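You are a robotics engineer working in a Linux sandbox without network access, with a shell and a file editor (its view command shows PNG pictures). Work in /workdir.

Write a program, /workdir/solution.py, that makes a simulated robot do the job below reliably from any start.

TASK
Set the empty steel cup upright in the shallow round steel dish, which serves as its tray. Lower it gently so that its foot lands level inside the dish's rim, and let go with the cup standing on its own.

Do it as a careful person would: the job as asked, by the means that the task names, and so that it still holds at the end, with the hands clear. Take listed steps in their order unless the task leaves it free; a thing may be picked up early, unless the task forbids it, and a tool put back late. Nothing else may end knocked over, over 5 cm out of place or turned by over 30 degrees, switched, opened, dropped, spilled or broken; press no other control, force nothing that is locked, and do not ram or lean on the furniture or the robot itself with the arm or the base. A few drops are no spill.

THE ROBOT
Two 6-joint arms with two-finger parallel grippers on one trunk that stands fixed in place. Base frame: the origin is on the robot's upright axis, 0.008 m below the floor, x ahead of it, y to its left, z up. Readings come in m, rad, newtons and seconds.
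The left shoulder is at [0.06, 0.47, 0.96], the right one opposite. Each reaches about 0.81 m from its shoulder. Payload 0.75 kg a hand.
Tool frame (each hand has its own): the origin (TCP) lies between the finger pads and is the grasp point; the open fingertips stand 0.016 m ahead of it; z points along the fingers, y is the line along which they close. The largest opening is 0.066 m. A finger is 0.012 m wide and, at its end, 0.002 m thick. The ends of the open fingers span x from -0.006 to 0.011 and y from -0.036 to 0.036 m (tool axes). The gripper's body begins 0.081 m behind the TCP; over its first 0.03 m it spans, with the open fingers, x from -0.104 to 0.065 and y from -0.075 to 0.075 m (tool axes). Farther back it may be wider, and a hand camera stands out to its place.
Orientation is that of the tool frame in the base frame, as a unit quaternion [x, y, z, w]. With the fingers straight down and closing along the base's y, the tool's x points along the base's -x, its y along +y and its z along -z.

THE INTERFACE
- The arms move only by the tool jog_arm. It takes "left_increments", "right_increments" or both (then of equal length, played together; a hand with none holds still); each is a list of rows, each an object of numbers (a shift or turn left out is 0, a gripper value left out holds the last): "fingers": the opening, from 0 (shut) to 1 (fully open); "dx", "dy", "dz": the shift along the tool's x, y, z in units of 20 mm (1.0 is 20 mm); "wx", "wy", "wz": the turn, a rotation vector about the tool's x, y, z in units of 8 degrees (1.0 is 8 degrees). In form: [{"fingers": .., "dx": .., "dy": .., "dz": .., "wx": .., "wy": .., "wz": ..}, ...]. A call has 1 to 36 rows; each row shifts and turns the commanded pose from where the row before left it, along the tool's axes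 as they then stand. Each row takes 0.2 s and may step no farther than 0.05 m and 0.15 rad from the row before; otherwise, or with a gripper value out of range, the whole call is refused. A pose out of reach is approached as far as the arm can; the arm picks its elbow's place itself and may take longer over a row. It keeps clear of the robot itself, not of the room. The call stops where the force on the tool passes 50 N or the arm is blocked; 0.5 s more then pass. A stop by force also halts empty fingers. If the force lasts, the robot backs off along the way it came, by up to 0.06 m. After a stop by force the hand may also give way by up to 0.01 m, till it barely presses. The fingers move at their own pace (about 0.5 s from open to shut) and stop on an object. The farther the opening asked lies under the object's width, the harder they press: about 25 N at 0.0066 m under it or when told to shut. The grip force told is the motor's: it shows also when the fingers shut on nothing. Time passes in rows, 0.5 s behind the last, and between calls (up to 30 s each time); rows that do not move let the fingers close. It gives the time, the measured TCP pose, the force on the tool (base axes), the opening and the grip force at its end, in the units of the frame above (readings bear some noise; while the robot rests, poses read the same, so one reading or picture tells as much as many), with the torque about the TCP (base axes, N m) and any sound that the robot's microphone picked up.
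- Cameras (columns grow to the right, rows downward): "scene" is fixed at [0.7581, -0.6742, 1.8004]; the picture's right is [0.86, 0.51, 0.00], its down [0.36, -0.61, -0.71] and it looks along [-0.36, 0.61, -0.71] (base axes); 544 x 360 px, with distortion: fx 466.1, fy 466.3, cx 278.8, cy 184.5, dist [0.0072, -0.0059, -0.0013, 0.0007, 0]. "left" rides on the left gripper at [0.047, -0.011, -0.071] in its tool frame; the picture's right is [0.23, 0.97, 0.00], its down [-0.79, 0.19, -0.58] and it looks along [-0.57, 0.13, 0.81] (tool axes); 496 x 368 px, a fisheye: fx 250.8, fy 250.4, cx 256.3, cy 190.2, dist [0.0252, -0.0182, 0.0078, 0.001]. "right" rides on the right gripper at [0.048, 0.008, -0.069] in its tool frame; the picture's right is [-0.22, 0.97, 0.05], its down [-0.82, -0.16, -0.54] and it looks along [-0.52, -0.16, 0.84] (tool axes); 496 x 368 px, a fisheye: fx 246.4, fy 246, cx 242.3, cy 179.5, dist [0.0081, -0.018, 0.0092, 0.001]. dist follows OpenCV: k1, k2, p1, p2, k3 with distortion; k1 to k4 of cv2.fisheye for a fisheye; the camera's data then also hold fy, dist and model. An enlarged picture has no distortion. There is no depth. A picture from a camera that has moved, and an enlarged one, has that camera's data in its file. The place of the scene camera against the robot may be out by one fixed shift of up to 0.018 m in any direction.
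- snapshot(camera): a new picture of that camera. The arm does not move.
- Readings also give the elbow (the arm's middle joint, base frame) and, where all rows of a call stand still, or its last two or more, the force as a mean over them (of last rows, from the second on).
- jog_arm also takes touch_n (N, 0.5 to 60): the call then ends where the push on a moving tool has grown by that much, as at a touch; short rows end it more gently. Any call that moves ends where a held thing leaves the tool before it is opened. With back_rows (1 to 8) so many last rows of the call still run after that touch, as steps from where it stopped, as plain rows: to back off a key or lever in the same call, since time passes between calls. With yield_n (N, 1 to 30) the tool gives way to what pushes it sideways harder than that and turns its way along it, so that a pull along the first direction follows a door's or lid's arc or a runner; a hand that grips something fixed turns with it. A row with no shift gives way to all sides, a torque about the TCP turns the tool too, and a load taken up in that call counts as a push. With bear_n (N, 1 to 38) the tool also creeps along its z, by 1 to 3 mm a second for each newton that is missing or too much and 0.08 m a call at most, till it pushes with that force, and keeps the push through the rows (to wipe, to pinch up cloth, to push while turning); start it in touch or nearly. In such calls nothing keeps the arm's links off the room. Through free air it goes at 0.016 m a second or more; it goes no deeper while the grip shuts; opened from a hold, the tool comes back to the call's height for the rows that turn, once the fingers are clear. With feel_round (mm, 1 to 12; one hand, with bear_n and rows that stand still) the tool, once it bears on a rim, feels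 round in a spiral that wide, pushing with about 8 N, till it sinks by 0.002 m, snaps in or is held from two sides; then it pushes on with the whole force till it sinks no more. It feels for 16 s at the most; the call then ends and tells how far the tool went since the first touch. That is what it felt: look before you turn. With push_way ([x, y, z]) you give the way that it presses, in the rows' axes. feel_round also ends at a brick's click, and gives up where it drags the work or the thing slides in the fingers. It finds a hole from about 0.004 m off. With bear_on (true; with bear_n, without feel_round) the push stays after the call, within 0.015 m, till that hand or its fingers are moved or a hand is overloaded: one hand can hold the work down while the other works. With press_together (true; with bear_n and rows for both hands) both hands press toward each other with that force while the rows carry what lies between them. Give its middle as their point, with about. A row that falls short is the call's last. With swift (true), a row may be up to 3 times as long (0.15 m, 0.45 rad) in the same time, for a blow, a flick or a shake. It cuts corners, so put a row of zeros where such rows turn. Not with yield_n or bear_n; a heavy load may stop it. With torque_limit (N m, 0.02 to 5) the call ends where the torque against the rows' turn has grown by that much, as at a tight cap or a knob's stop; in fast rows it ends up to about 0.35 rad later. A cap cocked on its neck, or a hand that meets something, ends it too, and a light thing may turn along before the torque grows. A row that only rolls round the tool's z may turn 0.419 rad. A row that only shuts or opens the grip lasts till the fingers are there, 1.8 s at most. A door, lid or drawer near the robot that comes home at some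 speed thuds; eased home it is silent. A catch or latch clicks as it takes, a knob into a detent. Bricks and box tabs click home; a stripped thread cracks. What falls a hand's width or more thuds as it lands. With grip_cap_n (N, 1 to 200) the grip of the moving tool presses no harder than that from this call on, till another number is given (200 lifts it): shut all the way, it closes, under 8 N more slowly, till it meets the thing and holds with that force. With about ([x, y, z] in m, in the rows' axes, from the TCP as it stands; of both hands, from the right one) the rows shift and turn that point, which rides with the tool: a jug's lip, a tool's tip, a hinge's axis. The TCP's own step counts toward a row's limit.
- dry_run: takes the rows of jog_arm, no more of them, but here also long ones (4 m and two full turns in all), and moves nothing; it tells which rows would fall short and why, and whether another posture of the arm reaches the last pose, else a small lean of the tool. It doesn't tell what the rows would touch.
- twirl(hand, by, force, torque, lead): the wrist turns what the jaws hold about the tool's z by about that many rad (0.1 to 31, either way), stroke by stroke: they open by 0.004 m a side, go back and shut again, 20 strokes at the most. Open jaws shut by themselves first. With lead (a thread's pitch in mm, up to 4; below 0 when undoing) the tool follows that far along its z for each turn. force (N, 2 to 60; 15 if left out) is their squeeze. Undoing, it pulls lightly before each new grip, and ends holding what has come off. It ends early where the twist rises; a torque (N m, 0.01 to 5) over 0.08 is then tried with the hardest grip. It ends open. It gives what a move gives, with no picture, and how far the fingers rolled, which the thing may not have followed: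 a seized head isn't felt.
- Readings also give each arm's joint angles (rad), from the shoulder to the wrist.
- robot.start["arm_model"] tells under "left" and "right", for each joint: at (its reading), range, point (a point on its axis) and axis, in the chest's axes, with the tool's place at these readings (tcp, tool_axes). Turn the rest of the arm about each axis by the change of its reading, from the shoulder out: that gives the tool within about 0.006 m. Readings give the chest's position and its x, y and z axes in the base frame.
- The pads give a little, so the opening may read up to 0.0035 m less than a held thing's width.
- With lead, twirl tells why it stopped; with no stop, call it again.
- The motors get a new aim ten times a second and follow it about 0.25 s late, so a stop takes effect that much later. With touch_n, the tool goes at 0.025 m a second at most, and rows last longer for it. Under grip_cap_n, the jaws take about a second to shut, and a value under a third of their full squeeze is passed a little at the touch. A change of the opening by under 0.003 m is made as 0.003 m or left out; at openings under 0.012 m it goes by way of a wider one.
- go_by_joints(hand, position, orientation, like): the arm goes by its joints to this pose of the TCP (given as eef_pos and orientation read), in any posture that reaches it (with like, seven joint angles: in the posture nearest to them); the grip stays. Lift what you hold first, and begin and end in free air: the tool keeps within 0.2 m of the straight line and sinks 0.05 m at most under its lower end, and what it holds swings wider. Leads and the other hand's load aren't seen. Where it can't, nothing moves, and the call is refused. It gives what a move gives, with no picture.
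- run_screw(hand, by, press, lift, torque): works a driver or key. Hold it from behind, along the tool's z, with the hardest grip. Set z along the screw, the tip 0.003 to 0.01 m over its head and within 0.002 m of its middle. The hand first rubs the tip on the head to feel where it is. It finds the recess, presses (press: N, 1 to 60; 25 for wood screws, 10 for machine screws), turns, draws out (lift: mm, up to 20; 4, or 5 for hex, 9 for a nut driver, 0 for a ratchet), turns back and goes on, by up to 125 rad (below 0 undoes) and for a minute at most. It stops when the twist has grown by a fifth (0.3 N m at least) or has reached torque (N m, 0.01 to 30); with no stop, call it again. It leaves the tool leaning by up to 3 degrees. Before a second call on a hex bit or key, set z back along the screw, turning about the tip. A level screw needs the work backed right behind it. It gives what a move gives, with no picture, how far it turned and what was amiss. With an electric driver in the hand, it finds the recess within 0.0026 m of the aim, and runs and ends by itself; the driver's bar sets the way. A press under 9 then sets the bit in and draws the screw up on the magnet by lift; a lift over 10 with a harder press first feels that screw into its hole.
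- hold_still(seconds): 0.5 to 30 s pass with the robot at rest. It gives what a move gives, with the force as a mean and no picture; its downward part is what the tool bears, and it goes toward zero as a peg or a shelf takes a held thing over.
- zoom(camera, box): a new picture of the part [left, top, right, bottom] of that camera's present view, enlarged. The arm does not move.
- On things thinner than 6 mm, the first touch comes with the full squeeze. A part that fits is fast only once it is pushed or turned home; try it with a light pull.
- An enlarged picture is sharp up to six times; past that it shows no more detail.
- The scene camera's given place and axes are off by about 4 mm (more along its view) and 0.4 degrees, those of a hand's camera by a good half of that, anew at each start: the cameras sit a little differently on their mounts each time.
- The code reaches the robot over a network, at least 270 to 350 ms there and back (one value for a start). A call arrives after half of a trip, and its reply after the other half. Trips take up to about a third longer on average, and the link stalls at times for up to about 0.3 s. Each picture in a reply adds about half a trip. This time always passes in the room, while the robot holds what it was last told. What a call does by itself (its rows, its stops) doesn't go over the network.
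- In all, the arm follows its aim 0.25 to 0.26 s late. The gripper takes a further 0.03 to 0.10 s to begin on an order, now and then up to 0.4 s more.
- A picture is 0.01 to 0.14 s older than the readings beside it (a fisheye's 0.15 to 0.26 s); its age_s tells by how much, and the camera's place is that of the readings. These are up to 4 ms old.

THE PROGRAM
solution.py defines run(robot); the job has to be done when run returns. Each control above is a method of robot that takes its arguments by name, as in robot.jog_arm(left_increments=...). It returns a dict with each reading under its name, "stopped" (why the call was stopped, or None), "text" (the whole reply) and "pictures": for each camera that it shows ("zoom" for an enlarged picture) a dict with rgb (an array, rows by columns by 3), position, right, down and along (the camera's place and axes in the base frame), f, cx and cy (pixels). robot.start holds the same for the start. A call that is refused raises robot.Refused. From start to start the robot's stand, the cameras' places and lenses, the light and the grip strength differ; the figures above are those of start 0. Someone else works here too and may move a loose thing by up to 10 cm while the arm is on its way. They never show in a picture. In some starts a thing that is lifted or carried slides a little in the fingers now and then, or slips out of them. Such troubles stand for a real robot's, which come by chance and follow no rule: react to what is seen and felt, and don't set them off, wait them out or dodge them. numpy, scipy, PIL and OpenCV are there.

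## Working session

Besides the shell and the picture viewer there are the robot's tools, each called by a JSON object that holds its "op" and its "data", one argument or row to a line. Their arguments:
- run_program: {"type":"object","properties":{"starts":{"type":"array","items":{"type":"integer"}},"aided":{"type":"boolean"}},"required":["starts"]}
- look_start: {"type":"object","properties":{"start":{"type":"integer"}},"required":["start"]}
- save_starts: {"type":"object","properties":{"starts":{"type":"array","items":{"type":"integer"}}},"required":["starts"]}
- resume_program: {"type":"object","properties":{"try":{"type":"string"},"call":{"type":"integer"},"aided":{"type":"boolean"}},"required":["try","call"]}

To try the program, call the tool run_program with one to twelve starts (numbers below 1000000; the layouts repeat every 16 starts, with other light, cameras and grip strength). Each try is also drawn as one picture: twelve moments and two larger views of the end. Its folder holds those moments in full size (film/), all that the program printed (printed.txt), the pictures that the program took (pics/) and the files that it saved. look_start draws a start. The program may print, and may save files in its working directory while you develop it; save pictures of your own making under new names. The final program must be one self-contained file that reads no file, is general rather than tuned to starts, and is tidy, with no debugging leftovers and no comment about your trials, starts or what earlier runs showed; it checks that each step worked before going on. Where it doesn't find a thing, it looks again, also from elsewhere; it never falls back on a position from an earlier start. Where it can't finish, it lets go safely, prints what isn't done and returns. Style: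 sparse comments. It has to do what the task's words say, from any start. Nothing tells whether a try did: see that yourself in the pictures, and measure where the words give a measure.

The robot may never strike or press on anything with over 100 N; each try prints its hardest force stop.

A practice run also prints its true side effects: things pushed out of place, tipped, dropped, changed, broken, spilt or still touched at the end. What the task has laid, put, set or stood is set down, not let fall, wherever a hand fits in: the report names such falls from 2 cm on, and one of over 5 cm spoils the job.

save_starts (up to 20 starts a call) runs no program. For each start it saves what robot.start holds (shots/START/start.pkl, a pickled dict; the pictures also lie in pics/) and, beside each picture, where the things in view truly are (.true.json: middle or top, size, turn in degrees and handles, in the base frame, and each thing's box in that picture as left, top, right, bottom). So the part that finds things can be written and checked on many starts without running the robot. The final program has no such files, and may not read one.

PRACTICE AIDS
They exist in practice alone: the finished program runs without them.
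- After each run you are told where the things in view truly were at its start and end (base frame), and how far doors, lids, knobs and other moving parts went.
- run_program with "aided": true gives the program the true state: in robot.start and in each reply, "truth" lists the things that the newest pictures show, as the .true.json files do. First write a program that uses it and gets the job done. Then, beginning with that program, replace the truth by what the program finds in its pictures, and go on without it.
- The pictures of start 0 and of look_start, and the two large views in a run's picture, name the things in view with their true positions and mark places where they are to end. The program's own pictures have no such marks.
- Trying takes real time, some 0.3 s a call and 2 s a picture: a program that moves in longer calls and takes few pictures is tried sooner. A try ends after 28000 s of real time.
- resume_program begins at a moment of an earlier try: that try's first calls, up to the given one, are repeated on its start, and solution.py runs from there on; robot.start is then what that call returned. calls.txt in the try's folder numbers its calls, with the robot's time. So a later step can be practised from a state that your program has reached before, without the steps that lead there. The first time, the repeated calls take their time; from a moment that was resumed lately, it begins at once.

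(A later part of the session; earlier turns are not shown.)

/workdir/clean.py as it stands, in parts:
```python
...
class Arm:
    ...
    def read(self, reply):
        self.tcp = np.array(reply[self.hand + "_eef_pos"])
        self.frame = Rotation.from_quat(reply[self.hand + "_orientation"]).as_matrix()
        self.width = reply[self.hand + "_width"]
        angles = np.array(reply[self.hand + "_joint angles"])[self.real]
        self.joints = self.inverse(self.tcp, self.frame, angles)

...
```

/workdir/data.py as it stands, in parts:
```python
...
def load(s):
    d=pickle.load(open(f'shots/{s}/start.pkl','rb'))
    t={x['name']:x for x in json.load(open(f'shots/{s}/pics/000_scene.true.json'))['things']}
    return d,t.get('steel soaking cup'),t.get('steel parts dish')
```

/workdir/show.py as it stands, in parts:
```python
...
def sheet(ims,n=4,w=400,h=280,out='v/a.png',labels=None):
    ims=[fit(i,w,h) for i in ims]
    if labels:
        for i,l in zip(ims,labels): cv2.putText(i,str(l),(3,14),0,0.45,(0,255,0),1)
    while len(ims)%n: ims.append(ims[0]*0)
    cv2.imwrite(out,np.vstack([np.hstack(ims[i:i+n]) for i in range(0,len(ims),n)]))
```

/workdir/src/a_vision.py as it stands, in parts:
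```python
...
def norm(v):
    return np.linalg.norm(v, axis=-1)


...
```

{"op": "run_program", "data": {
  "starts": [1000,1001,1002,1003,1004,1005,1006,1007]
}}

```text
start 1000: the program ran to its end; ended at 88 s after 81 calls; force stops 0; side effects: none; picture: runs/035_start1000/film.png
truly, at the start (base frame, m): steel soaking cup middle [0.348, -0.113, 0.966], turned -73.0 degrees; steel parts dish middle [0.336, 0.049, 0.936], turned -108.0 degrees; yellow pencil middle [0.57, -0.342, 0.93], turned 12.0 degrees; router bit holder middle [0.601, -0.025, 0.943], turned -52.0 degrees; pen button middle [0.631, -0.266, 0.932], slid to -0.0 (shut 0.0, open 0.005); knurled collet nut middle [0.613, -0.04, 0.943], turned to 0.0 degrees (shut 0.0, open 180.0); round-over router bit middle [0.616, -0.043, 0.943], turned -52.0 degrees; red click pen middle [0.635, -0.333, 0.934], turned 167.0 degrees; screwdriver chuck middle [0.678, -0.068, 0.945], turned to -0.0 degrees (shut 0.0, open 360.0); torque setting sleeve middle [0.693, -0.114, 0.945], turned to 0.0 degrees (shut 0.0, open 1800.0); sheet of notes middle [0.653, -0.365, 0.927], its own corners [[0.527, -0.236, 0.927], [0.496, -0.456, 0.927], [0.78, -0.494, 0.927], [0.81, -0.275, 0.927]], 100% lying open; torque screwdriver middle [0.714, -0.182, 0.945], turned 108.0 degrees
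truly, at the end (base frame, m): steel soaking cup middle [0.337, 0.05, 0.97], turned -68.0 degrees; steel parts dish middle [0.336, 0.049, 0.936], turned -108.0 degrees; router bit holder middle [0.601, -0.025, 0.943], turned -52.0 degrees
truly, parts that move: pen button slides from 0 (shut) to 5 (open) mm: -0 at the start, -0 to -0 on the way, -0 at the end; knurled collet nut turns from 0 (shut) to 180 (open) degrees: 0 at the start, 0 to 0 on the way, 0 at the end; screwdriver chuck turns from 0 (shut) to 360 (open) degrees: -0 at the start, -0 to -0 on the way, -0 at the end; torque setting sleeve turns from 0 (shut) to 1800 (open) degrees: 0 at the start, 0 to 0 on the way, 0 at the end
The cup stands on its own in the dish.

start 1001: the program ran to its end; ended at 107 s after 105 calls; force stops 0; side effects: none; picture: runs/035_start1001/film.png
truly, at the start (base frame, m): steel soaking cup middle [0.508, -0.204, 0.999], turned -101.0 degrees; steel parts dish middle [0.522, -0.023, 0.97], turned -109.0 degrees
truly, at the end (base frame, m): steel soaking cup middle [0.522, -0.023, 1.003], turned -80.0 degrees; steel parts dish middle [0.522, -0.023, 0.97], turned -109.0 degrees
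truly, parts that move: knurled collet nut turns from 0 (shut) to 180 (open) degrees: 0 at the start, 0 to 0 on the way, 0 at the end; screwdriver chuck turns from 0 (shut) to 360 (open) degrees: -0 at the start, -0 to -0 on the way, -0 at the end; torque setting sleeve turns from 0 (shut) to 1800 (open) degrees: 0 at the start, 0 to 0 on the way, 0 at the end; pen button slides from 0 (shut) to 5 (open) mm: -0 at the start, -0 to -0 on the way, -0 at the end; left bench drawer slides from 0 (shut) to 408 (open) mm: 42.8 at the start, 42.8 to 42.8 on the way, 42.8 at the end
Looking again: the cup was moved.
The cup stands on its own in the dish.

start 1002: the program ran to its end; ended at 132 s after 123 calls; force stops 0; side effects: none; picture: runs/035_start1002/film.png
truly, at the start (base frame, m): steel soaking cup middle [0.384, -0.154, 0.896], turned -100.0 degrees; steel parts dish middle [0.405, -0.016, 0.868], turned -90.0 degrees; router bit holder middle [0.633, -0.104, 0.877], turned -33.0 degrees; round-over router bit middle [0.652, -0.116, 0.874], turned -33.0 degrees; yellow pencil middle [0.584, -0.393, 0.863], turned 21.0 degrees
truly, at the end (base frame, m): steel soaking cup middle [0.407, -0.013, 0.9], turned -76.0 degrees; steel parts dish middle [0.407, -0.015, 0.868], turned -90.0 degrees; router bit holder middle [0.633, -0.104, 0.877], turned -33.0 degrees; yellow pencil middle [0.584, -0.393, 0.863], turned 21.0 degrees; round-over router bit middle [0.652, -0.116, 0.874], turned -33.0 degrees
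truly, parts that move: torque setting sleeve turns from 0 (shut) to 1800 (open) degrees: 0 at the start, 0 to 0 on the way, 0 at the end; right bench drawer slides from 0 (shut) to 365 (open) mm: 25.3 at the start, 25.3 to 25.3 on the way, 25.3 at the end; pen button slides from 0 (shut) to 5 (open) mm: -0 at the start, -0 to -0 on the way, -0 at the end; screwdriver chuck turns from 0 (shut) to 360 (open) degrees: 0 at the start, 0 to 0 on the way, 0 at the end; left bench drawer slides from 0 (shut) to 365 (open) mm: 0 at the start, 0 to 0 on the way, 0 at the end
Looking again: the cup was moved.
The cup stands on its own in the dish.

start 1003: the program ran to its end; ended at 97 s after 99 calls; force stops 0; side effects: none; picture: runs/035_start1003/film.png
truly, at the start (base frame, m): steel soaking cup middle [0.358, -0.131, 0.876], turned -78.0 degrees; steel parts dish middle [0.341, 0.025, 0.85], turned -98.0 degrees; router bit holder middle [0.616, -0.007, 0.859], turned -118.0 degrees; precautions leaflet middle [0.651, 0.208, 0.86], its own corners [[0.619, 0.159, 0.863], [0.708, 0.196, 0.854], [0.683, 0.256, 0.854], [0.594, 0.219, 0.865]], 100% lying open; yellow pencil middle [0.59, -0.301, 0.846], turned 51.0 degrees; left bench drawer middle [0.472, 0.321, 0.691], slid to 0.0 (shut 0.0, open 0.354); case latch middle [0.681, 0.278, 0.856], turned to 56.5 degrees (shut 0.0, open 80.0); torque setting sleeve middle [0.68, -0.085, 0.859], turned to 0.0 degrees (shut 0.0, open 1800.0); case lid middle [0.713, 0.227, 0.849], turned to 180.0 degrees (shut 0.0, open 180.0); red click pen middle [0.648, -0.288, 0.849], turned 177.0 degrees
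truly, at the end (base frame, m): steel soaking cup middle [0.343, 0.024, 0.88], turned -73.0 degrees; steel parts dish middle [0.341, 0.026, 0.85], turned -98.0 degrees; yellow pencil middle [0.59, -0.301, 0.846], turned 51.0 degrees; round-over router bit middle [0.606, -0.025, 0.856], turned -118.0 degrees
truly, parts that move: left bench drawer slides from 0 (shut) to 354 (open) mm: 0 at the start, 0 to 0 on the way, 0 at the end; case latch turns from 0 (shut) to 80 (open) degrees: 56.5 at the start, 56.5 to 56.5 on the way, 56.5 at the end; torque setting sleeve turns from 0 (shut) to 1800 (open) degrees: 0 at the start, 0 to 0 on the way, 0 at the end; case lid turns from 0 (shut) to 180 (open) degrees: 180 at the start, 180 to 180 on the way, 180 at the end; right bench drawer slides from 0 (shut) to 354 (open) mm: 0 at the start, 0 to 0 on the way, 0 at the end; knurled collet nut turns from 0 (shut) to 180 (open) degrees: 0 at the start, 0 to 0 on the way, 0 at the end; screwdriver chuck turns from 0 (shut) to 360 (open) degrees: -0 at the start, -0 to -0 on the way, -0 at the end; pen button slides from 0 (shut) to 5 (open) mm: -0 at the start, -0 to -0 on the way, -0 at the end
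Looking again: the cup was moved.
The cup stands on its own in the dish.

start 1004: the program ran to its end; ended at 119 s after 112 calls; force stops 0; side effects: none; picture: runs/035_start1004/film.png
truly, at the start (base frame, m): steel soaking cup middle [0.352, -0.166, 0.895], turned -78.0 degrees; steel parts dish middle [0.353, -0.009, 0.869], turned -105.0 degrees; router bit holder middle [0.597, -0.012, 0.878], turned -16.0 degrees; round-over router bit middle [0.618, -0.018, 0.875], turned -16.0 degrees; screwdriver chuck middle [0.679, -0.116, 0.878], turned to -0.0 degrees (shut 0.0, open 360.0); yellow pencil middle [0.578, -0.371, 0.864], turned 22.0 degrees; left bench drawer middle [0.522, 0.278, 0.705], slid to 0.0 (shut 0.0, open 0.364); torque setting sleeve middle [0.693, -0.159, 0.878], turned to 0.0 degrees (shut 0.0, open 1800.0); large flange bolt middle [0.568, 0.415, 0.878], turned -99.0 degrees; bit extension middle [0.759, 0.113, 0.879], turned 9.0 degrees; square drive adapter middle [0.751, 0.173, 0.88], turned -169.0 degrees
truly, at the end (base frame, m): steel soaking cup middle [0.354, -0.01, 0.898], turned -70.0 degrees; steel parts dish middle [0.354, -0.009, 0.869], turned -105.0 degrees; yellow pencil middle [0.578, -0.371, 0.864], turned 22.0 degrees
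truly, parts that move: screwdriver chuck turns from 0 (shut) to 360 (open) degrees: -0 at the start, -0 to -0 on the way, -0 at the end; left bench drawer slides from 0 (shut) to 364 (open) mm: 0 at the start, 0 to 0 on the way, 0 at the end; torque setting sleeve turns from 0 (shut) to 1800 (open) degrees: 0 at the start, 0 to 0 on the way, 0 at the end; right bench drawer slides from 0 (shut) to 364 (open) mm: 0 at the start, 0 to 0 on the way, 0 at the end; pen button slides from 0 (shut) to 5 (open) mm: -0 at the start, -0 to -0 on the way, -0 at the end
Looking again: the cup was moved.
The cup stands on its own in the dish.

start 1005: the program ran to its end; ended at 171 s after 150 calls; force stops 0; side effects: none; picture: runs/035_start1005/film.png
truly, at the start (base frame, m): steel soaking cup middle [0.39, -0.101, 0.858], turned -95.0 degrees; steel parts dish middle [0.354, 0.042, 0.83], turned -66.0 degrees; yellow pencil middle [0.604, -0.269, 0.826], turned 58.0 degrees
truly, at the end (base frame, m): steel soaking cup middle [0.353, 0.042, 0.862], turned -110.0 degrees; steel parts dish middle [0.353, 0.043, 0.83], turned -67.0 degrees; bit extension middle [0.538, 0.381, 0.826], turned 48.0 degrees; yellow pencil middle [0.604, -0.269, 0.826], turned 58.0 degrees
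truly, parts that move: screwdriver chuck turns from 0 (shut) to 360 (open) degrees: -0 at the start, -0 to -0 on the way, -0 at the end; torque setting sleeve turns from 0 (shut) to 1800 (open) degrees: 0 at the start, 0 to 0 on the way, 0 at the end; knurled collet nut turns from 0 (shut) to 180 (open) degrees: 0 at the start, 0 to 0 on the way, 0 at the end; right bench drawer slides from 0 (shut) to 350 (open) mm: 0 at the start, 0 to 0 on the way, 0 at the end; small bearing ring turns from 0 (shut) to 360 (open) degrees: 0.1 at the start, 0.1 to 0.1 on the way, 0.1 at the end; scale pointer slides from 0 (shut) to 21 (open) mm: 0 at the start, 0 to 0 on the way, 0 at the end; left bench drawer slides from 0 (shut) to 350 (open) mm: 0 at the start, 0 to 0 on the way, 0 at the end
Looking again: the cup is not in the fingers.
The cup stands on its own in the dish.

start 1006: the program ran to its end; ended at 122 s after 120 calls; force stops 0; side effects: none; picture: runs/035_start1006/film.png
truly, at the start (base frame, m): steel soaking cup middle [0.372, -0.156, 0.888], turned -83.0 degrees; steel parts dish middle [0.389, -0.019, 0.86], turned -101.0 degrees; yellow pencil middle [0.593, -0.362, 0.855], turned 33.0 degrees; router bit holder middle [0.616, -0.046, 0.866], turned -78.0 degrees; knurled collet nut middle [0.62, -0.063, 0.866], turned to 0.0 degrees (shut 0.0, open 180.0); red click pen middle [0.653, -0.354, 0.858], turned 167.0 degrees; round-over router bit middle [0.621, -0.067, 0.866], turned -78.0 degrees; sheet of notes middle [0.669, -0.383, 0.852], its own corners [[0.553, -0.265, 0.852], [0.526, -0.466, 0.852], [0.786, -0.5, 0.852], [0.812, -0.299, 0.851]], 100% lying open
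truly, at the end (base frame, m): steel soaking cup middle [0.39, -0.019, 0.892], turned -66.0 degrees; steel parts dish middle [0.389, -0.019, 0.86], turned -101.0 degrees; yellow pencil middle [0.593, -0.362, 0.855], turned 33.0 degrees; round-over router bit middle [0.621, -0.067, 0.866], turned -78.0 degrees; knurled collet nut middle [0.62, -0.063, 0.866], turned to 0.0 degrees (shut 0.0, open 180.0); router bit holder middle [0.616, -0.046, 0.866], turned -78.0 degrees
truly, parts that move: knurled collet nut turns from 0 (shut) to 180 (open) degrees: 0 at the start, 0 to 0 on the way, 0 at the end; screwdriver chuck turns from 0 (shut) to 360 (open) degrees: -0 at the start, -0 to -0 on the way, -0 at the end; torque setting sleeve turns from 0 (shut) to 1800 (open) degrees: 0 at the start, 0 to 0 on the way, 0 at the end
Looking again: the cup was moved.
The cup stands on its own in the dish.

start 1007: the program ran to its end; ended at 152 s after 141 calls; force stops 0; side effects: none; picture: runs/035_start1007/film.png
truly, at the start (base frame, m): steel soaking cup middle [0.368, -0.186, 0.867], turned -73.0 degrees; steel parts dish middle [0.387, -0.033, 0.84], turned -81.0 degrees; size zero cross bit middle [0.493, 0.037, 0.834], turned 99.0 degrees; yellow pencil middle [0.574, -0.386, 0.835], turned 38.0 degrees; red click pen middle [0.633, -0.379, 0.838], turned 167.0 degrees; sheet of notes middle [0.649, -0.409, 0.832], its own corners [[0.536, -0.289, 0.832], [0.505, -0.488, 0.832], [0.762, -0.528, 0.832], [0.794, -0.329, 0.831]], 100% lying open; router bit holder middle [0.629, -0.039, 0.846], turned -35.0 degrees; short ground wire middle [0.505, -0.628, 0.833], turned 178.0 degrees; knurled collet nut middle [0.643, -0.05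, 0.846], turned to 0.0 degrees (shut 0.0, open 180.0); round-over router bit middle [0.646, -0.052, 0.846], turned -35.0 degrees; medium ground wire middle [0.498, -0.655, 0.833], turned -178.0 degrees; torque screwdriver middle [0.708, -0.243, 0.848], turned 107.0 degrees; torque setting sleeve middle [0.689, -0.181, 0.848], turned to 0.0 degrees (shut 0.0, open 1800.0); long ground wire middle [0.49, -0.684, 0.833], turned -175.0 degrees; ground bar board middle [0.636, -0.627, 0.849], turned -51.0 degrees; screwdriver chuck middle [0.677, -0.139, 0.848], turned to -0.0 degrees (shut 0.0, open 360.0)
truly, at the end (base frame, m): steel soaking cup middle [0.389, -0.032, 0.871], turned -54.0 degrees; steel parts dish middle [0.387, -0.033, 0.84], turned -81.0 degrees; size zero cross bit middle [0.493, 0.037, 0.834], turned 99.0 degrees; yellow pencil middle [0.574, -0.386, 0.835], turned 38.0 degrees
truly, parts that move: knurled collet nut turns from 0 (shut) to 180 (open) degrees: 0 at the start, 0 to 0 on the way, 0 at the end; torque setting sleeve turns from 0 (shut) to 1800 (open) degrees: 0 at the start, 0 to 0 on the way, 0 at the end; screwdriver chuck turns from 0 (shut) to 360 (open) degrees: -0 at the start, -0 to -0 on the way, -0 at the end; bench vise jaw slides from 0 (shut) to 75 (open) mm: 0 at the start, 0 to 0 on the way, 0 at the end; bench vise screw bar turns from 0 (shut) to -200 (open) degrees: 0 at the start, 0 to 0 on the way, 0 at the end; right bench drawer slides from 0 (shut) to 355 (open) mm: 0 at the start, 0 to 0 on the way, 0 at the end; pen button slides from 0 (shut) to 5 (open) mm: -0 at the start, -0 to -0 on the way, -0 at the end; left bench drawer slides from 0 (shut) to 355 (open) mm: 30.5 at the start, 30.5 to 30.5 on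 the way, 30.5 at the end
Looking again: the cup was moved.
The cup stands on its own in the dish.
```

```bash
cd /workdir && cat > t_mv.py <<'E'
import glob,pickle,numpy as np
from scipy.spatial.transform import Rotation as R
np.set_printoptions(precision=0,suppress=True)
for d in sorted(glob.glob('runs/02[56]_*')+glob.glob('runs/03[34]_*')):
    if 'was moved' not in open(d+'/printed.txt').read(): continue
    st,rp=pickle.load(open(d+'/replies.pkl','rb')); c0=None; last=st
    for i,(n,k,r) in enumerate(rp):
        if 'time_s' in r: last=r
        t=[t for t in r.get('truth') or [] if t['name']=='steel soaking cup' and n in('zoom','snapshot')]
        if not t: continue
        c=np.array(t[0]['centre'])
        if c0 is not None and np.linalg.norm(c-c0)>.008:
            h=min(('left','right'),key=lambda h:np.linalg.norm(last[h+'_eef_pos']-c0))
            tip=last[h+'_eef_pos']+R.from_quat(last[h+'_orientation']).apply([.011,0,.016])
            print(d[5:],i+1,'shift',(c-c0)*1e3,'tip over rim %.0f mm'%((tip[2]-t[0]['foot_top_z'][1])*1e3)); break
        c0=c
E
python3 t_mv.py; grep -n -iE "left the tool|sound|thud" runs/035_start1005/calls.txt | cut -c1-250
```

```text
025_start36 36 shift [-19.  67.   0.] tip over rim 4 mm
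026_start80 43 shift [ 3.  2. 27.] tip over rim -19 mm
026_start83 40 shift [-26. -83.   0.] tip over rim 18 mm
026_start87 38 shift [-45. -78.   0.] tip over rim 10 mm
033_start81 38 shift [ -7. -71.   0.] tip over rim 9 mm
033_start92 29 shift [-28. -79.   0.] tip over rim 13 mm
034_start122 23 shift [ 67. -64.   0.] tip over rim 51 mm
034_start148 37 shift [-87.  43.   0.] tip over rim 9 mm
034_start159 38 shift [-10. -94.   0.] tip over rim 13 mm
034_start99 30 shift [ -6. -58.   0.] tip over rim 9 mm
```

View /workdir/runs/035_start1005/film.png

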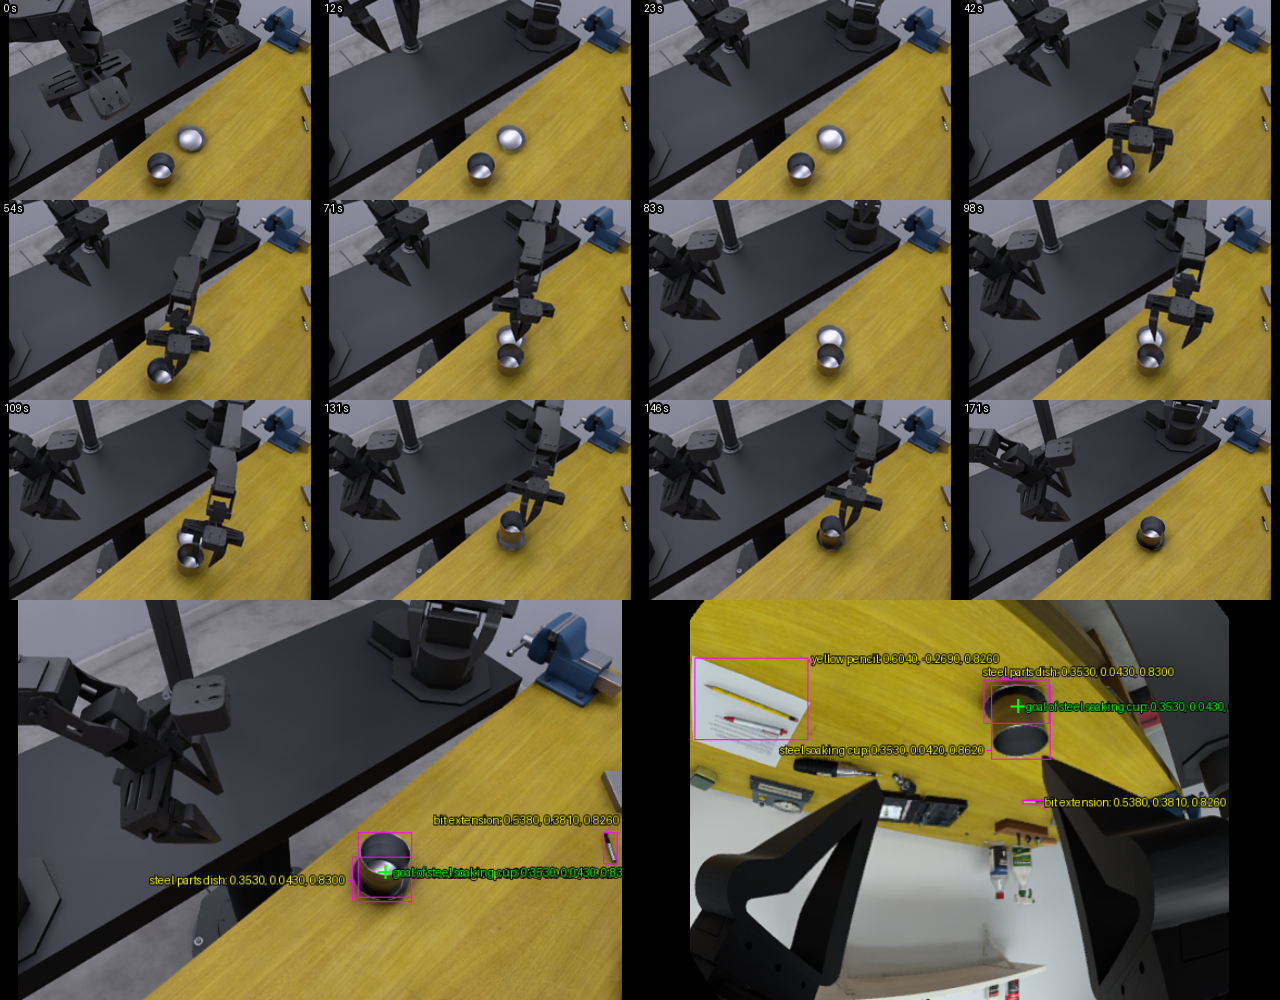

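{"op": "run_program", "data": {
  "starts": [1008,1009,1010,1011,1012,1013,1014,1015]
}}

```text
start 1008: the program ran to its end; ended at 123 s after 130 calls; force stops 0; side effects: none; picture: runs/036_start1008/film.png
truly, at the start (base frame, m): steel soaking cup middle [0.494, -0.147, 0.98], turned -108.0 degrees; steel parts dish middle [0.511, 0.028, 0.949], turned -83.0 degrees
truly, at the end (base frame, m): steel soaking cup middle [0.511, 0.028, 0.984], turned -94.0 degrees; steel parts dish middle [0.511, 0.028, 0.949], turned -83.0 degrees
truly, parts that move: pen button slides from 0 (shut) to 5 (open) mm: -0 at the start, -0 to -0 on the way, -0 at the end; screwdriver chuck turns from 0 (shut) to 360 (open) degrees: 0 at the start, 0 to 0 on the way, 0 at the end; torque setting sleeve turns from 0 (shut) to 1800 (open) degrees: 0 at the start, 0 to 0 on the way, 0 at the end; right bench drawer slides from 0 (shut) to 393 (open) mm: 0 at the start, 0 to 0 on the way, 0 at the end; knurled collet nut turns from 0 (shut) to 180 (open) degrees: 0 at the start, 0 to 0 on the way, 0 at the end; left bench drawer slides from 0 (shut) to 393 (open) mm: 52.1 at the start, 52.1 to 52.1 on the way, 52.1 at the end
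Looking again: the cup was moved.
The cup stands on its own in the dish.

start 1009: the program ran to its end; ended at 81 s after 78 calls; force stops 0; side effects: none; picture: runs/036_start1009/film.png
truly, at the start (base frame, m): steel soaking cup middle [0.49, -0.116, 0.966], turned -75.0 degrees; steel parts dish middle [0.478, 0.04, 0.937], turned -104.0 degrees
truly, at the end (base frame, m): steel soaking cup middle [0.478, 0.04, 0.97], turned -66.0 degrees; steel parts dish middle [0.478, 0.04, 0.937], turned -104.0 degrees
truly, parts that move: screwdriver chuck turns from 0 (shut) to 360 (open) degrees: -0 at the start, -0 to -0 on the way, -0 at the end; torque setting sleeve turns from 0 (shut) to 1800 (open) degrees: 0 at the start, 0 to 0 on the way, 0 at the end; pen button slides from 0 (shut) to 5 (open) mm: -0 at the start, -0 to -0 on the way, -0 at the end; right bench drawer slides from 0 (shut) to 392 (open) mm: 0 at the start, 0 to 0 on the way, 0 at the end; left bench drawer slides from 0 (shut) to 392 (open) mm: 0 at the start, 0 to 0 on the way, 0 at the end
The cup stands on its own in the dish.

start 1010: the program ran to its end; ended at 113 s after 110 calls; force stops 0; side effects: none; picture: runs/036_start1010/film.png
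truly, at the start (base frame, m): steel soaking cup middle [0.371, -0.08, 0.993], turned -87.0 degrees; steel parts dish middle [0.374, 0.088, 0.964], turned -108.0 degrees; yellow pencil middle [0.622, -0.295, 0.96], turned 10.0 degrees; router bit holder middle [0.672, 0.109, 0.973], turned -30.0 degrees
truly, at the end (base frame, m): steel soaking cup middle [0.373, 0.089, 0.997], turned -104.0 degrees; steel parts dish middle [0.374, 0.088, 0.964], turned -108.0 degrees; yellow pencil middle [0.622, -0.295, 0.96], turned 10.0 degrees
truly, parts that move: screwdriver chuck turns from 0 (shut) to 360 (open) degrees: -0 at the start, -0 to -0 on the way, -0 at the end; torque setting sleeve turns from 0 (shut) to 1800 (open) degrees: 0 at the start, 0 to 0 on the way, 0 at the end; pen button slides from 0 (shut) to 5 (open) mm: -0 at the start, -0 to -0 on the way, -0 at the end
Looking again: the cup is not in the fingers.
The cup stands on its own in the dish.

start 1011: the program ran to its end; ended at 102 s after 97 calls; force stops 0; side effects: none; picture: runs/036_start1011/film.png
truly, at the start (base frame, m): steel soaking cup middle [0.393, -0.066, 0.868], turned -69.0 degrees; steel parts dish middle [0.384, 0.083, 0.84], turned -87.0 degrees; precautions leaflet middle [0.581, 0.218, 0.843], its own corners [[0.617, 0.173, 0.853], [0.606, 0.269, 0.854], [0.545, 0.262, 0.831], [0.557, 0.166, 0.831]], 99% lying open; yellow pencil middle [0.609, -0.26, 0.834], turned 47.0 degrees; router bit holder middle [0.649, 0.132, 0.848], turned -70.0 degrees; knurled collet nut middle [0.655, 0.116, 0.845], turned to 0.0 degrees (shut 0.0, open 180.0); round-over router bit middle [0.656, 0.113, 0.844], turned -70.0 degrees; small bearing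 ring middle [0.664, 0.09, 0.84], turned to 0.1 degrees (shut 0.0, open 360.0); bearing screw middle [0.665, 0.088, 0.84], turned -70.0 degrees; red click pen middle [0.668, -0.248, 0.838], turned 173.0 degrees; screwdriver chuck middle [0.689, -0.006, 0.848], turned to -0.0 degrees (shut 0.0, open 360.0); case lid middle [0.666, 0.26, 0.837], turned to 180.0 degrees (shut 0.0, open 180.0); torque setting sleeve middle [0.705, -0.046, 0.848], turned to 0.0 degrees (shut 0.0, open 1800.0); torque screwdriver middle [0.729, -0.106, 0.848], turned 112.0 degrees; sheet of notes middle [0.686, -0.275, 0.831], its own corners [[0.563, -0.167, 0.831], [0.551, -0.367, 0.831], [0.809, -0.384, 0.831], [0.822, -0.183, 0.831]], 100% lying open
truly, at the end (base frame, m): steel soaking cup middle [0.384, 0.081, 0.872], turned -59.0 degrees; steel parts dish middle [0.384, 0.083, 0.84], turned -87.0 degrees; precautions leaflet middle [0.581, 0.218, 0.843], its own corners [[0.617, 0.173, 0.853], [0.606, 0.269, 0.854], [0.545, 0.262, 0.831], [0.557, 0.166, 0.831]], 99% lying open; yellow pencil middle [0.609, -0.26, 0.834], turned 47.0 degrees
truly, parts that move: knurled collet nut turns from 0 (shut) to 180 (open) degrees: 0 at the start, 0 to 0 on the way, 0 at the end; small bearing ring turns from 0 (shut) to 360 (open) degrees: 0.1 at the start, 0.1 to 0.1 on the way, 0.1 at the end; screwdriver chuck turns from 0 (shut) to 360 (open) degrees: -0 at the start, -0 to -0 on the way, -0 at the end; case lid turns from 0 (shut) to 180 (open) degrees: 180 at the start, 180 to 180 on the way, 180 at the end; torque setting sleeve turns from 0 (shut) to 1800 (open) degrees: 0 at the start, 0 to 0 on the way, 0 at the end; right bench drawer slides from 0 (shut) to 353 (open)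 mm: 0 at the start, 0 to 0 on the way, 0 at the end
The cup stands on its own in the dish.

start 1012: the program ran to its end; ended at 98 s after 87 calls; force stops 0; side effects: none; picture: runs/036_start1012/film.png
truly, at the start (base frame, m): steel soaking cup middle [0.449, 0.437, 0.996], turned -93.0 degrees; steel parts dish middle [0.418, 0.609, 0.968], turned -100.0 degrees; log card middle [0.645, -0.278, 0.959], turned -81.0 degrees
truly, at the end (base frame, m): steel soaking cup middle [0.419, 0.609, 1.0], turned -62.0 degrees; steel parts dish middle [0.418, 0.609, 0.968], turned -100.0 degrees
truly, parts that move: knurled collet nut turns from 0 (shut) to 180 (open) degrees: 0 at the start, 0 to 0 on the way, 0 at the end; torque setting sleeve turns from 0 (shut) to 1800 (open) degrees: 0 at the start, 0 to 0 on the way, 0 at the end; screwdriver chuck turns from 0 (shut) to 360 (open) degrees: -0 at the start, -0 to -0 on the way, -0 at the end; right bench drawer slides from 0 (shut) to 403 (open) mm: 66.7 at the start, 66.7 to 66.7 on the way, 66.7 at the end; left bench drawer slides from 0 (shut) to 403 (open) mm: 40.4 at the start, 40.4 to 40.4 on the way, 40.4 at the end
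The cup stands on its own in the dish.

start 1013: the program ran to its end; ended at 125 s after 119 calls; force stops 0; side effects: none; picture: runs/036_start1013/film.png
truly, at the start (base frame, m): steel soaking cup middle [0.485, -0.02, 1.008], turned -76.0 degrees; steel parts dish middle [0.511, 0.152, 0.979], turned -88.0 degrees; long ground wire middle [0.598, -0.613, 0.972], turned -178.0 degrees; medium ground wire middle [0.609, -0.582, 0.972], turned 178.0 degrees; short ground wire middle [0.619, -0.551, 0.972], turned 175.0 degrees; log card middle [0.622, -0.772, 0.97], turned -87.0 degrees
truly, at the end (base frame, m): steel soaking cup middle [0.512, 0.166, 1.012], turned -2.0 degrees; steel parts dish middle [0.512, 0.165, 0.979], turned -88.0 degrees
truly, parts that move: small bearing ring turns from 0 (shut) to 360 (open) degrees: 0 at the start, 0 to 0 on the way, 0 at the end; knurled collet nut turns from 0 (shut) to 180 (open) degrees: 0 at the start, 0 to 0 on the way, 0 at the end; screwdriver chuck turns from 0 (shut) to 360 (open) degrees: -0 at the start, -0 to -0 on the way, -0 at the end; torque setting sleeve turns from 0 (shut) to 1800 (open) degrees: 0 at the start, 0 to 0 on the way, 0 at the end; right bench drawer slides from 0 (shut) to 408 (open) mm: 35.4 at the start, 35.4 to 35.4 on the way, 35.4 at the end
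Looking again: the cup is not in the fingers.
The cup stands on its own in the dish.

start 1014: the program ran to its end; ended at 149 s after 145 calls; force stops 0; side effects: none; picture: runs/036_start1014/film.png
truly, at the start (base frame, m): steel soaking cup middle [0.551, -0.133, 1.01], turned -111.0 degrees; steel parts dish middle [0.572, 0.047, 0.98], turned -78.0 degrees; long ground wire middle [0.633, -0.712, 0.973], turned -179.0 degrees; medium ground wire middle [0.645, -0.681, 0.973], turned 177.0 degrees
truly, at the end (base frame, m): steel soaking cup middle [0.573, 0.046, 1.015], turned -74.0 degrees; steel parts dish middle [0.572, 0.046, 0.98], turned -78.0 degrees
truly, parts that move: torque setting sleeve turns from 0 (shut) to 1800 (open) degrees: 0 at the start, 0 to 0 on the way, 0 at the end; pen button slides from 0 (shut) to 5 (open) mm: -0 at the start, -0 to -0 on the way, -0 at the end; screwdriver chuck turns from 0 (shut) to 360 (open) degrees: -0 at the start, -0 to -0 on the way, -0 at the end; right bench drawer slides from 0 (shut) to 410 (open) mm: 0 at the start, 0 to 0 on the way, 0 at the end; knurled collet nut turns from 0 (shut) to 180 (open) degrees: 0 at the start, 0 to 0 on the way, 0 at the end
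The cup stands on its own in the dish.

start 1015: the program ran to its end; ended at 94 s after 92 calls; force stops 0; side effects: none; picture: runs/036_start1015/film.png
truly, at the start (base frame, m): steel soaking cup middle [0.4, -0.107, 0.88], turned -84.0 degrees; steel parts dish middle [0.383, 0.053, 0.854], turned -89.0 degrees; five millimeter flat bit middle [0.483, -0.251, 0.85], turned -76.0 degrees; router bit holder middle [0.622, 0.021, 0.862], turned -10.0 degrees; round-over router bit middle [0.643, 0.018, 0.862], turned -10.0 degrees
truly, at the end (base frame, m): steel soaking cup middle [0.384, 0.05, 0.884], turned -62.0 degrees; steel parts dish middle [0.383, 0.053, 0.854], turned -89.0 degrees; five millimeter flat bit middle [0.483, -0.251, 0.85], turned -76.0 degrees
truly, parts that move: screwdriver chuck turns from 0 (shut) to 360 (open) degrees: -0 at the start, -0 to -0 on the way, -0 at the end; torque setting sleeve turns from 0 (shut) to 1800 (open) degrees: 0 at the start, 0 to 0 on the way, 0 at the end; right bench drawer slides from 0 (shut) to 357 (open) mm: 0 at the start, 0 to 0 on the way, 0 at the end; left bench drawer slides from 0 (shut) to 357 (open) mm: 43.9 at the start, 43.9 to 43.9 on the way, 43.9 at the end
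The cup stands on its own in the dish.
```

```bash
cd /workdir && cat > t_fin.py <<'E'
import glob; from show import *
I=[];L=[]
for d in sorted(glob.glob('runs/03[56]_*')):
    I.append(cv2.imread(sorted(glob.glob(d+'/pics/*.png'))[-3])); L.append(d[-4:])
sheet(I,8,175,200,labels=L)
a=cv2.imread('runs/036_start1010/film.png')[:600]; b=cv2.imread('runs/036_start1013/film.png')[:600]
cv2.imwrite('v/b.png',np.vstack([a,b]))
E
python3 t_fin.py; cmp clean.py solution.py && echo "solution.py is the clean build"
```

```text
solution.py is the clean build
```

View /workdir/v/a.png

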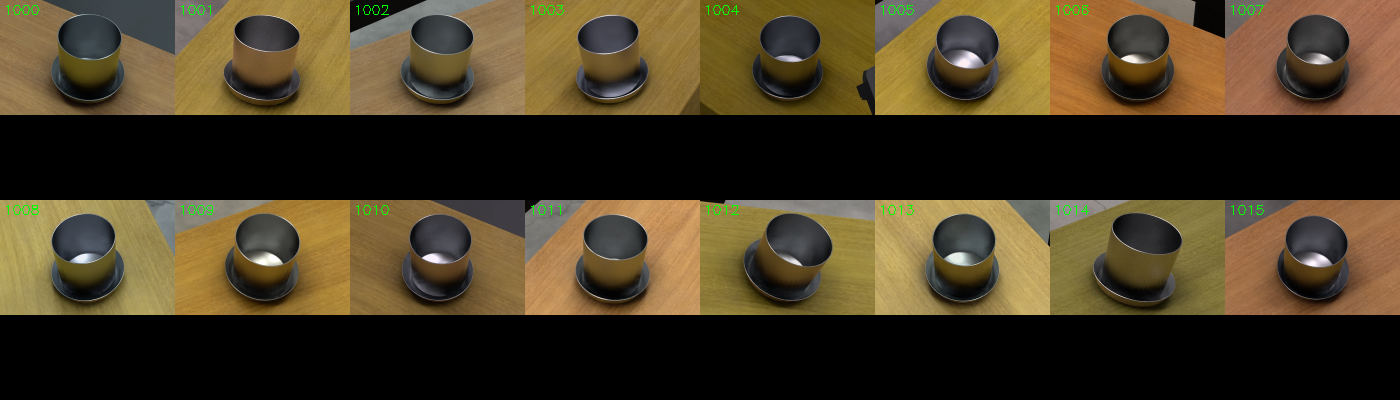

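View /workdir/v/b.png

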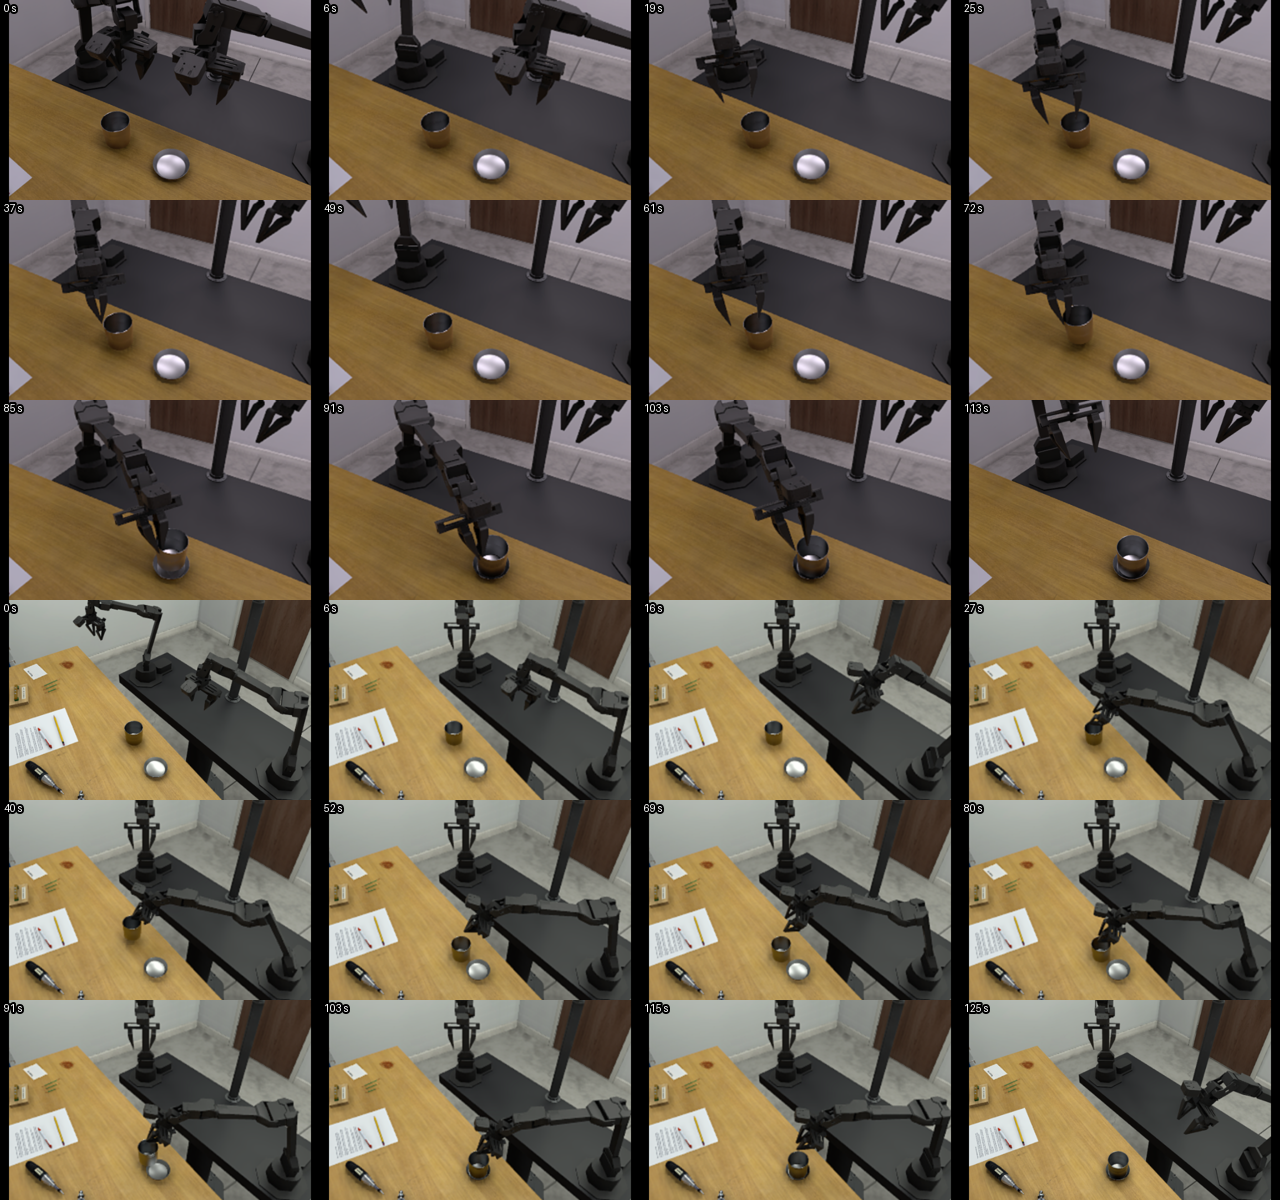

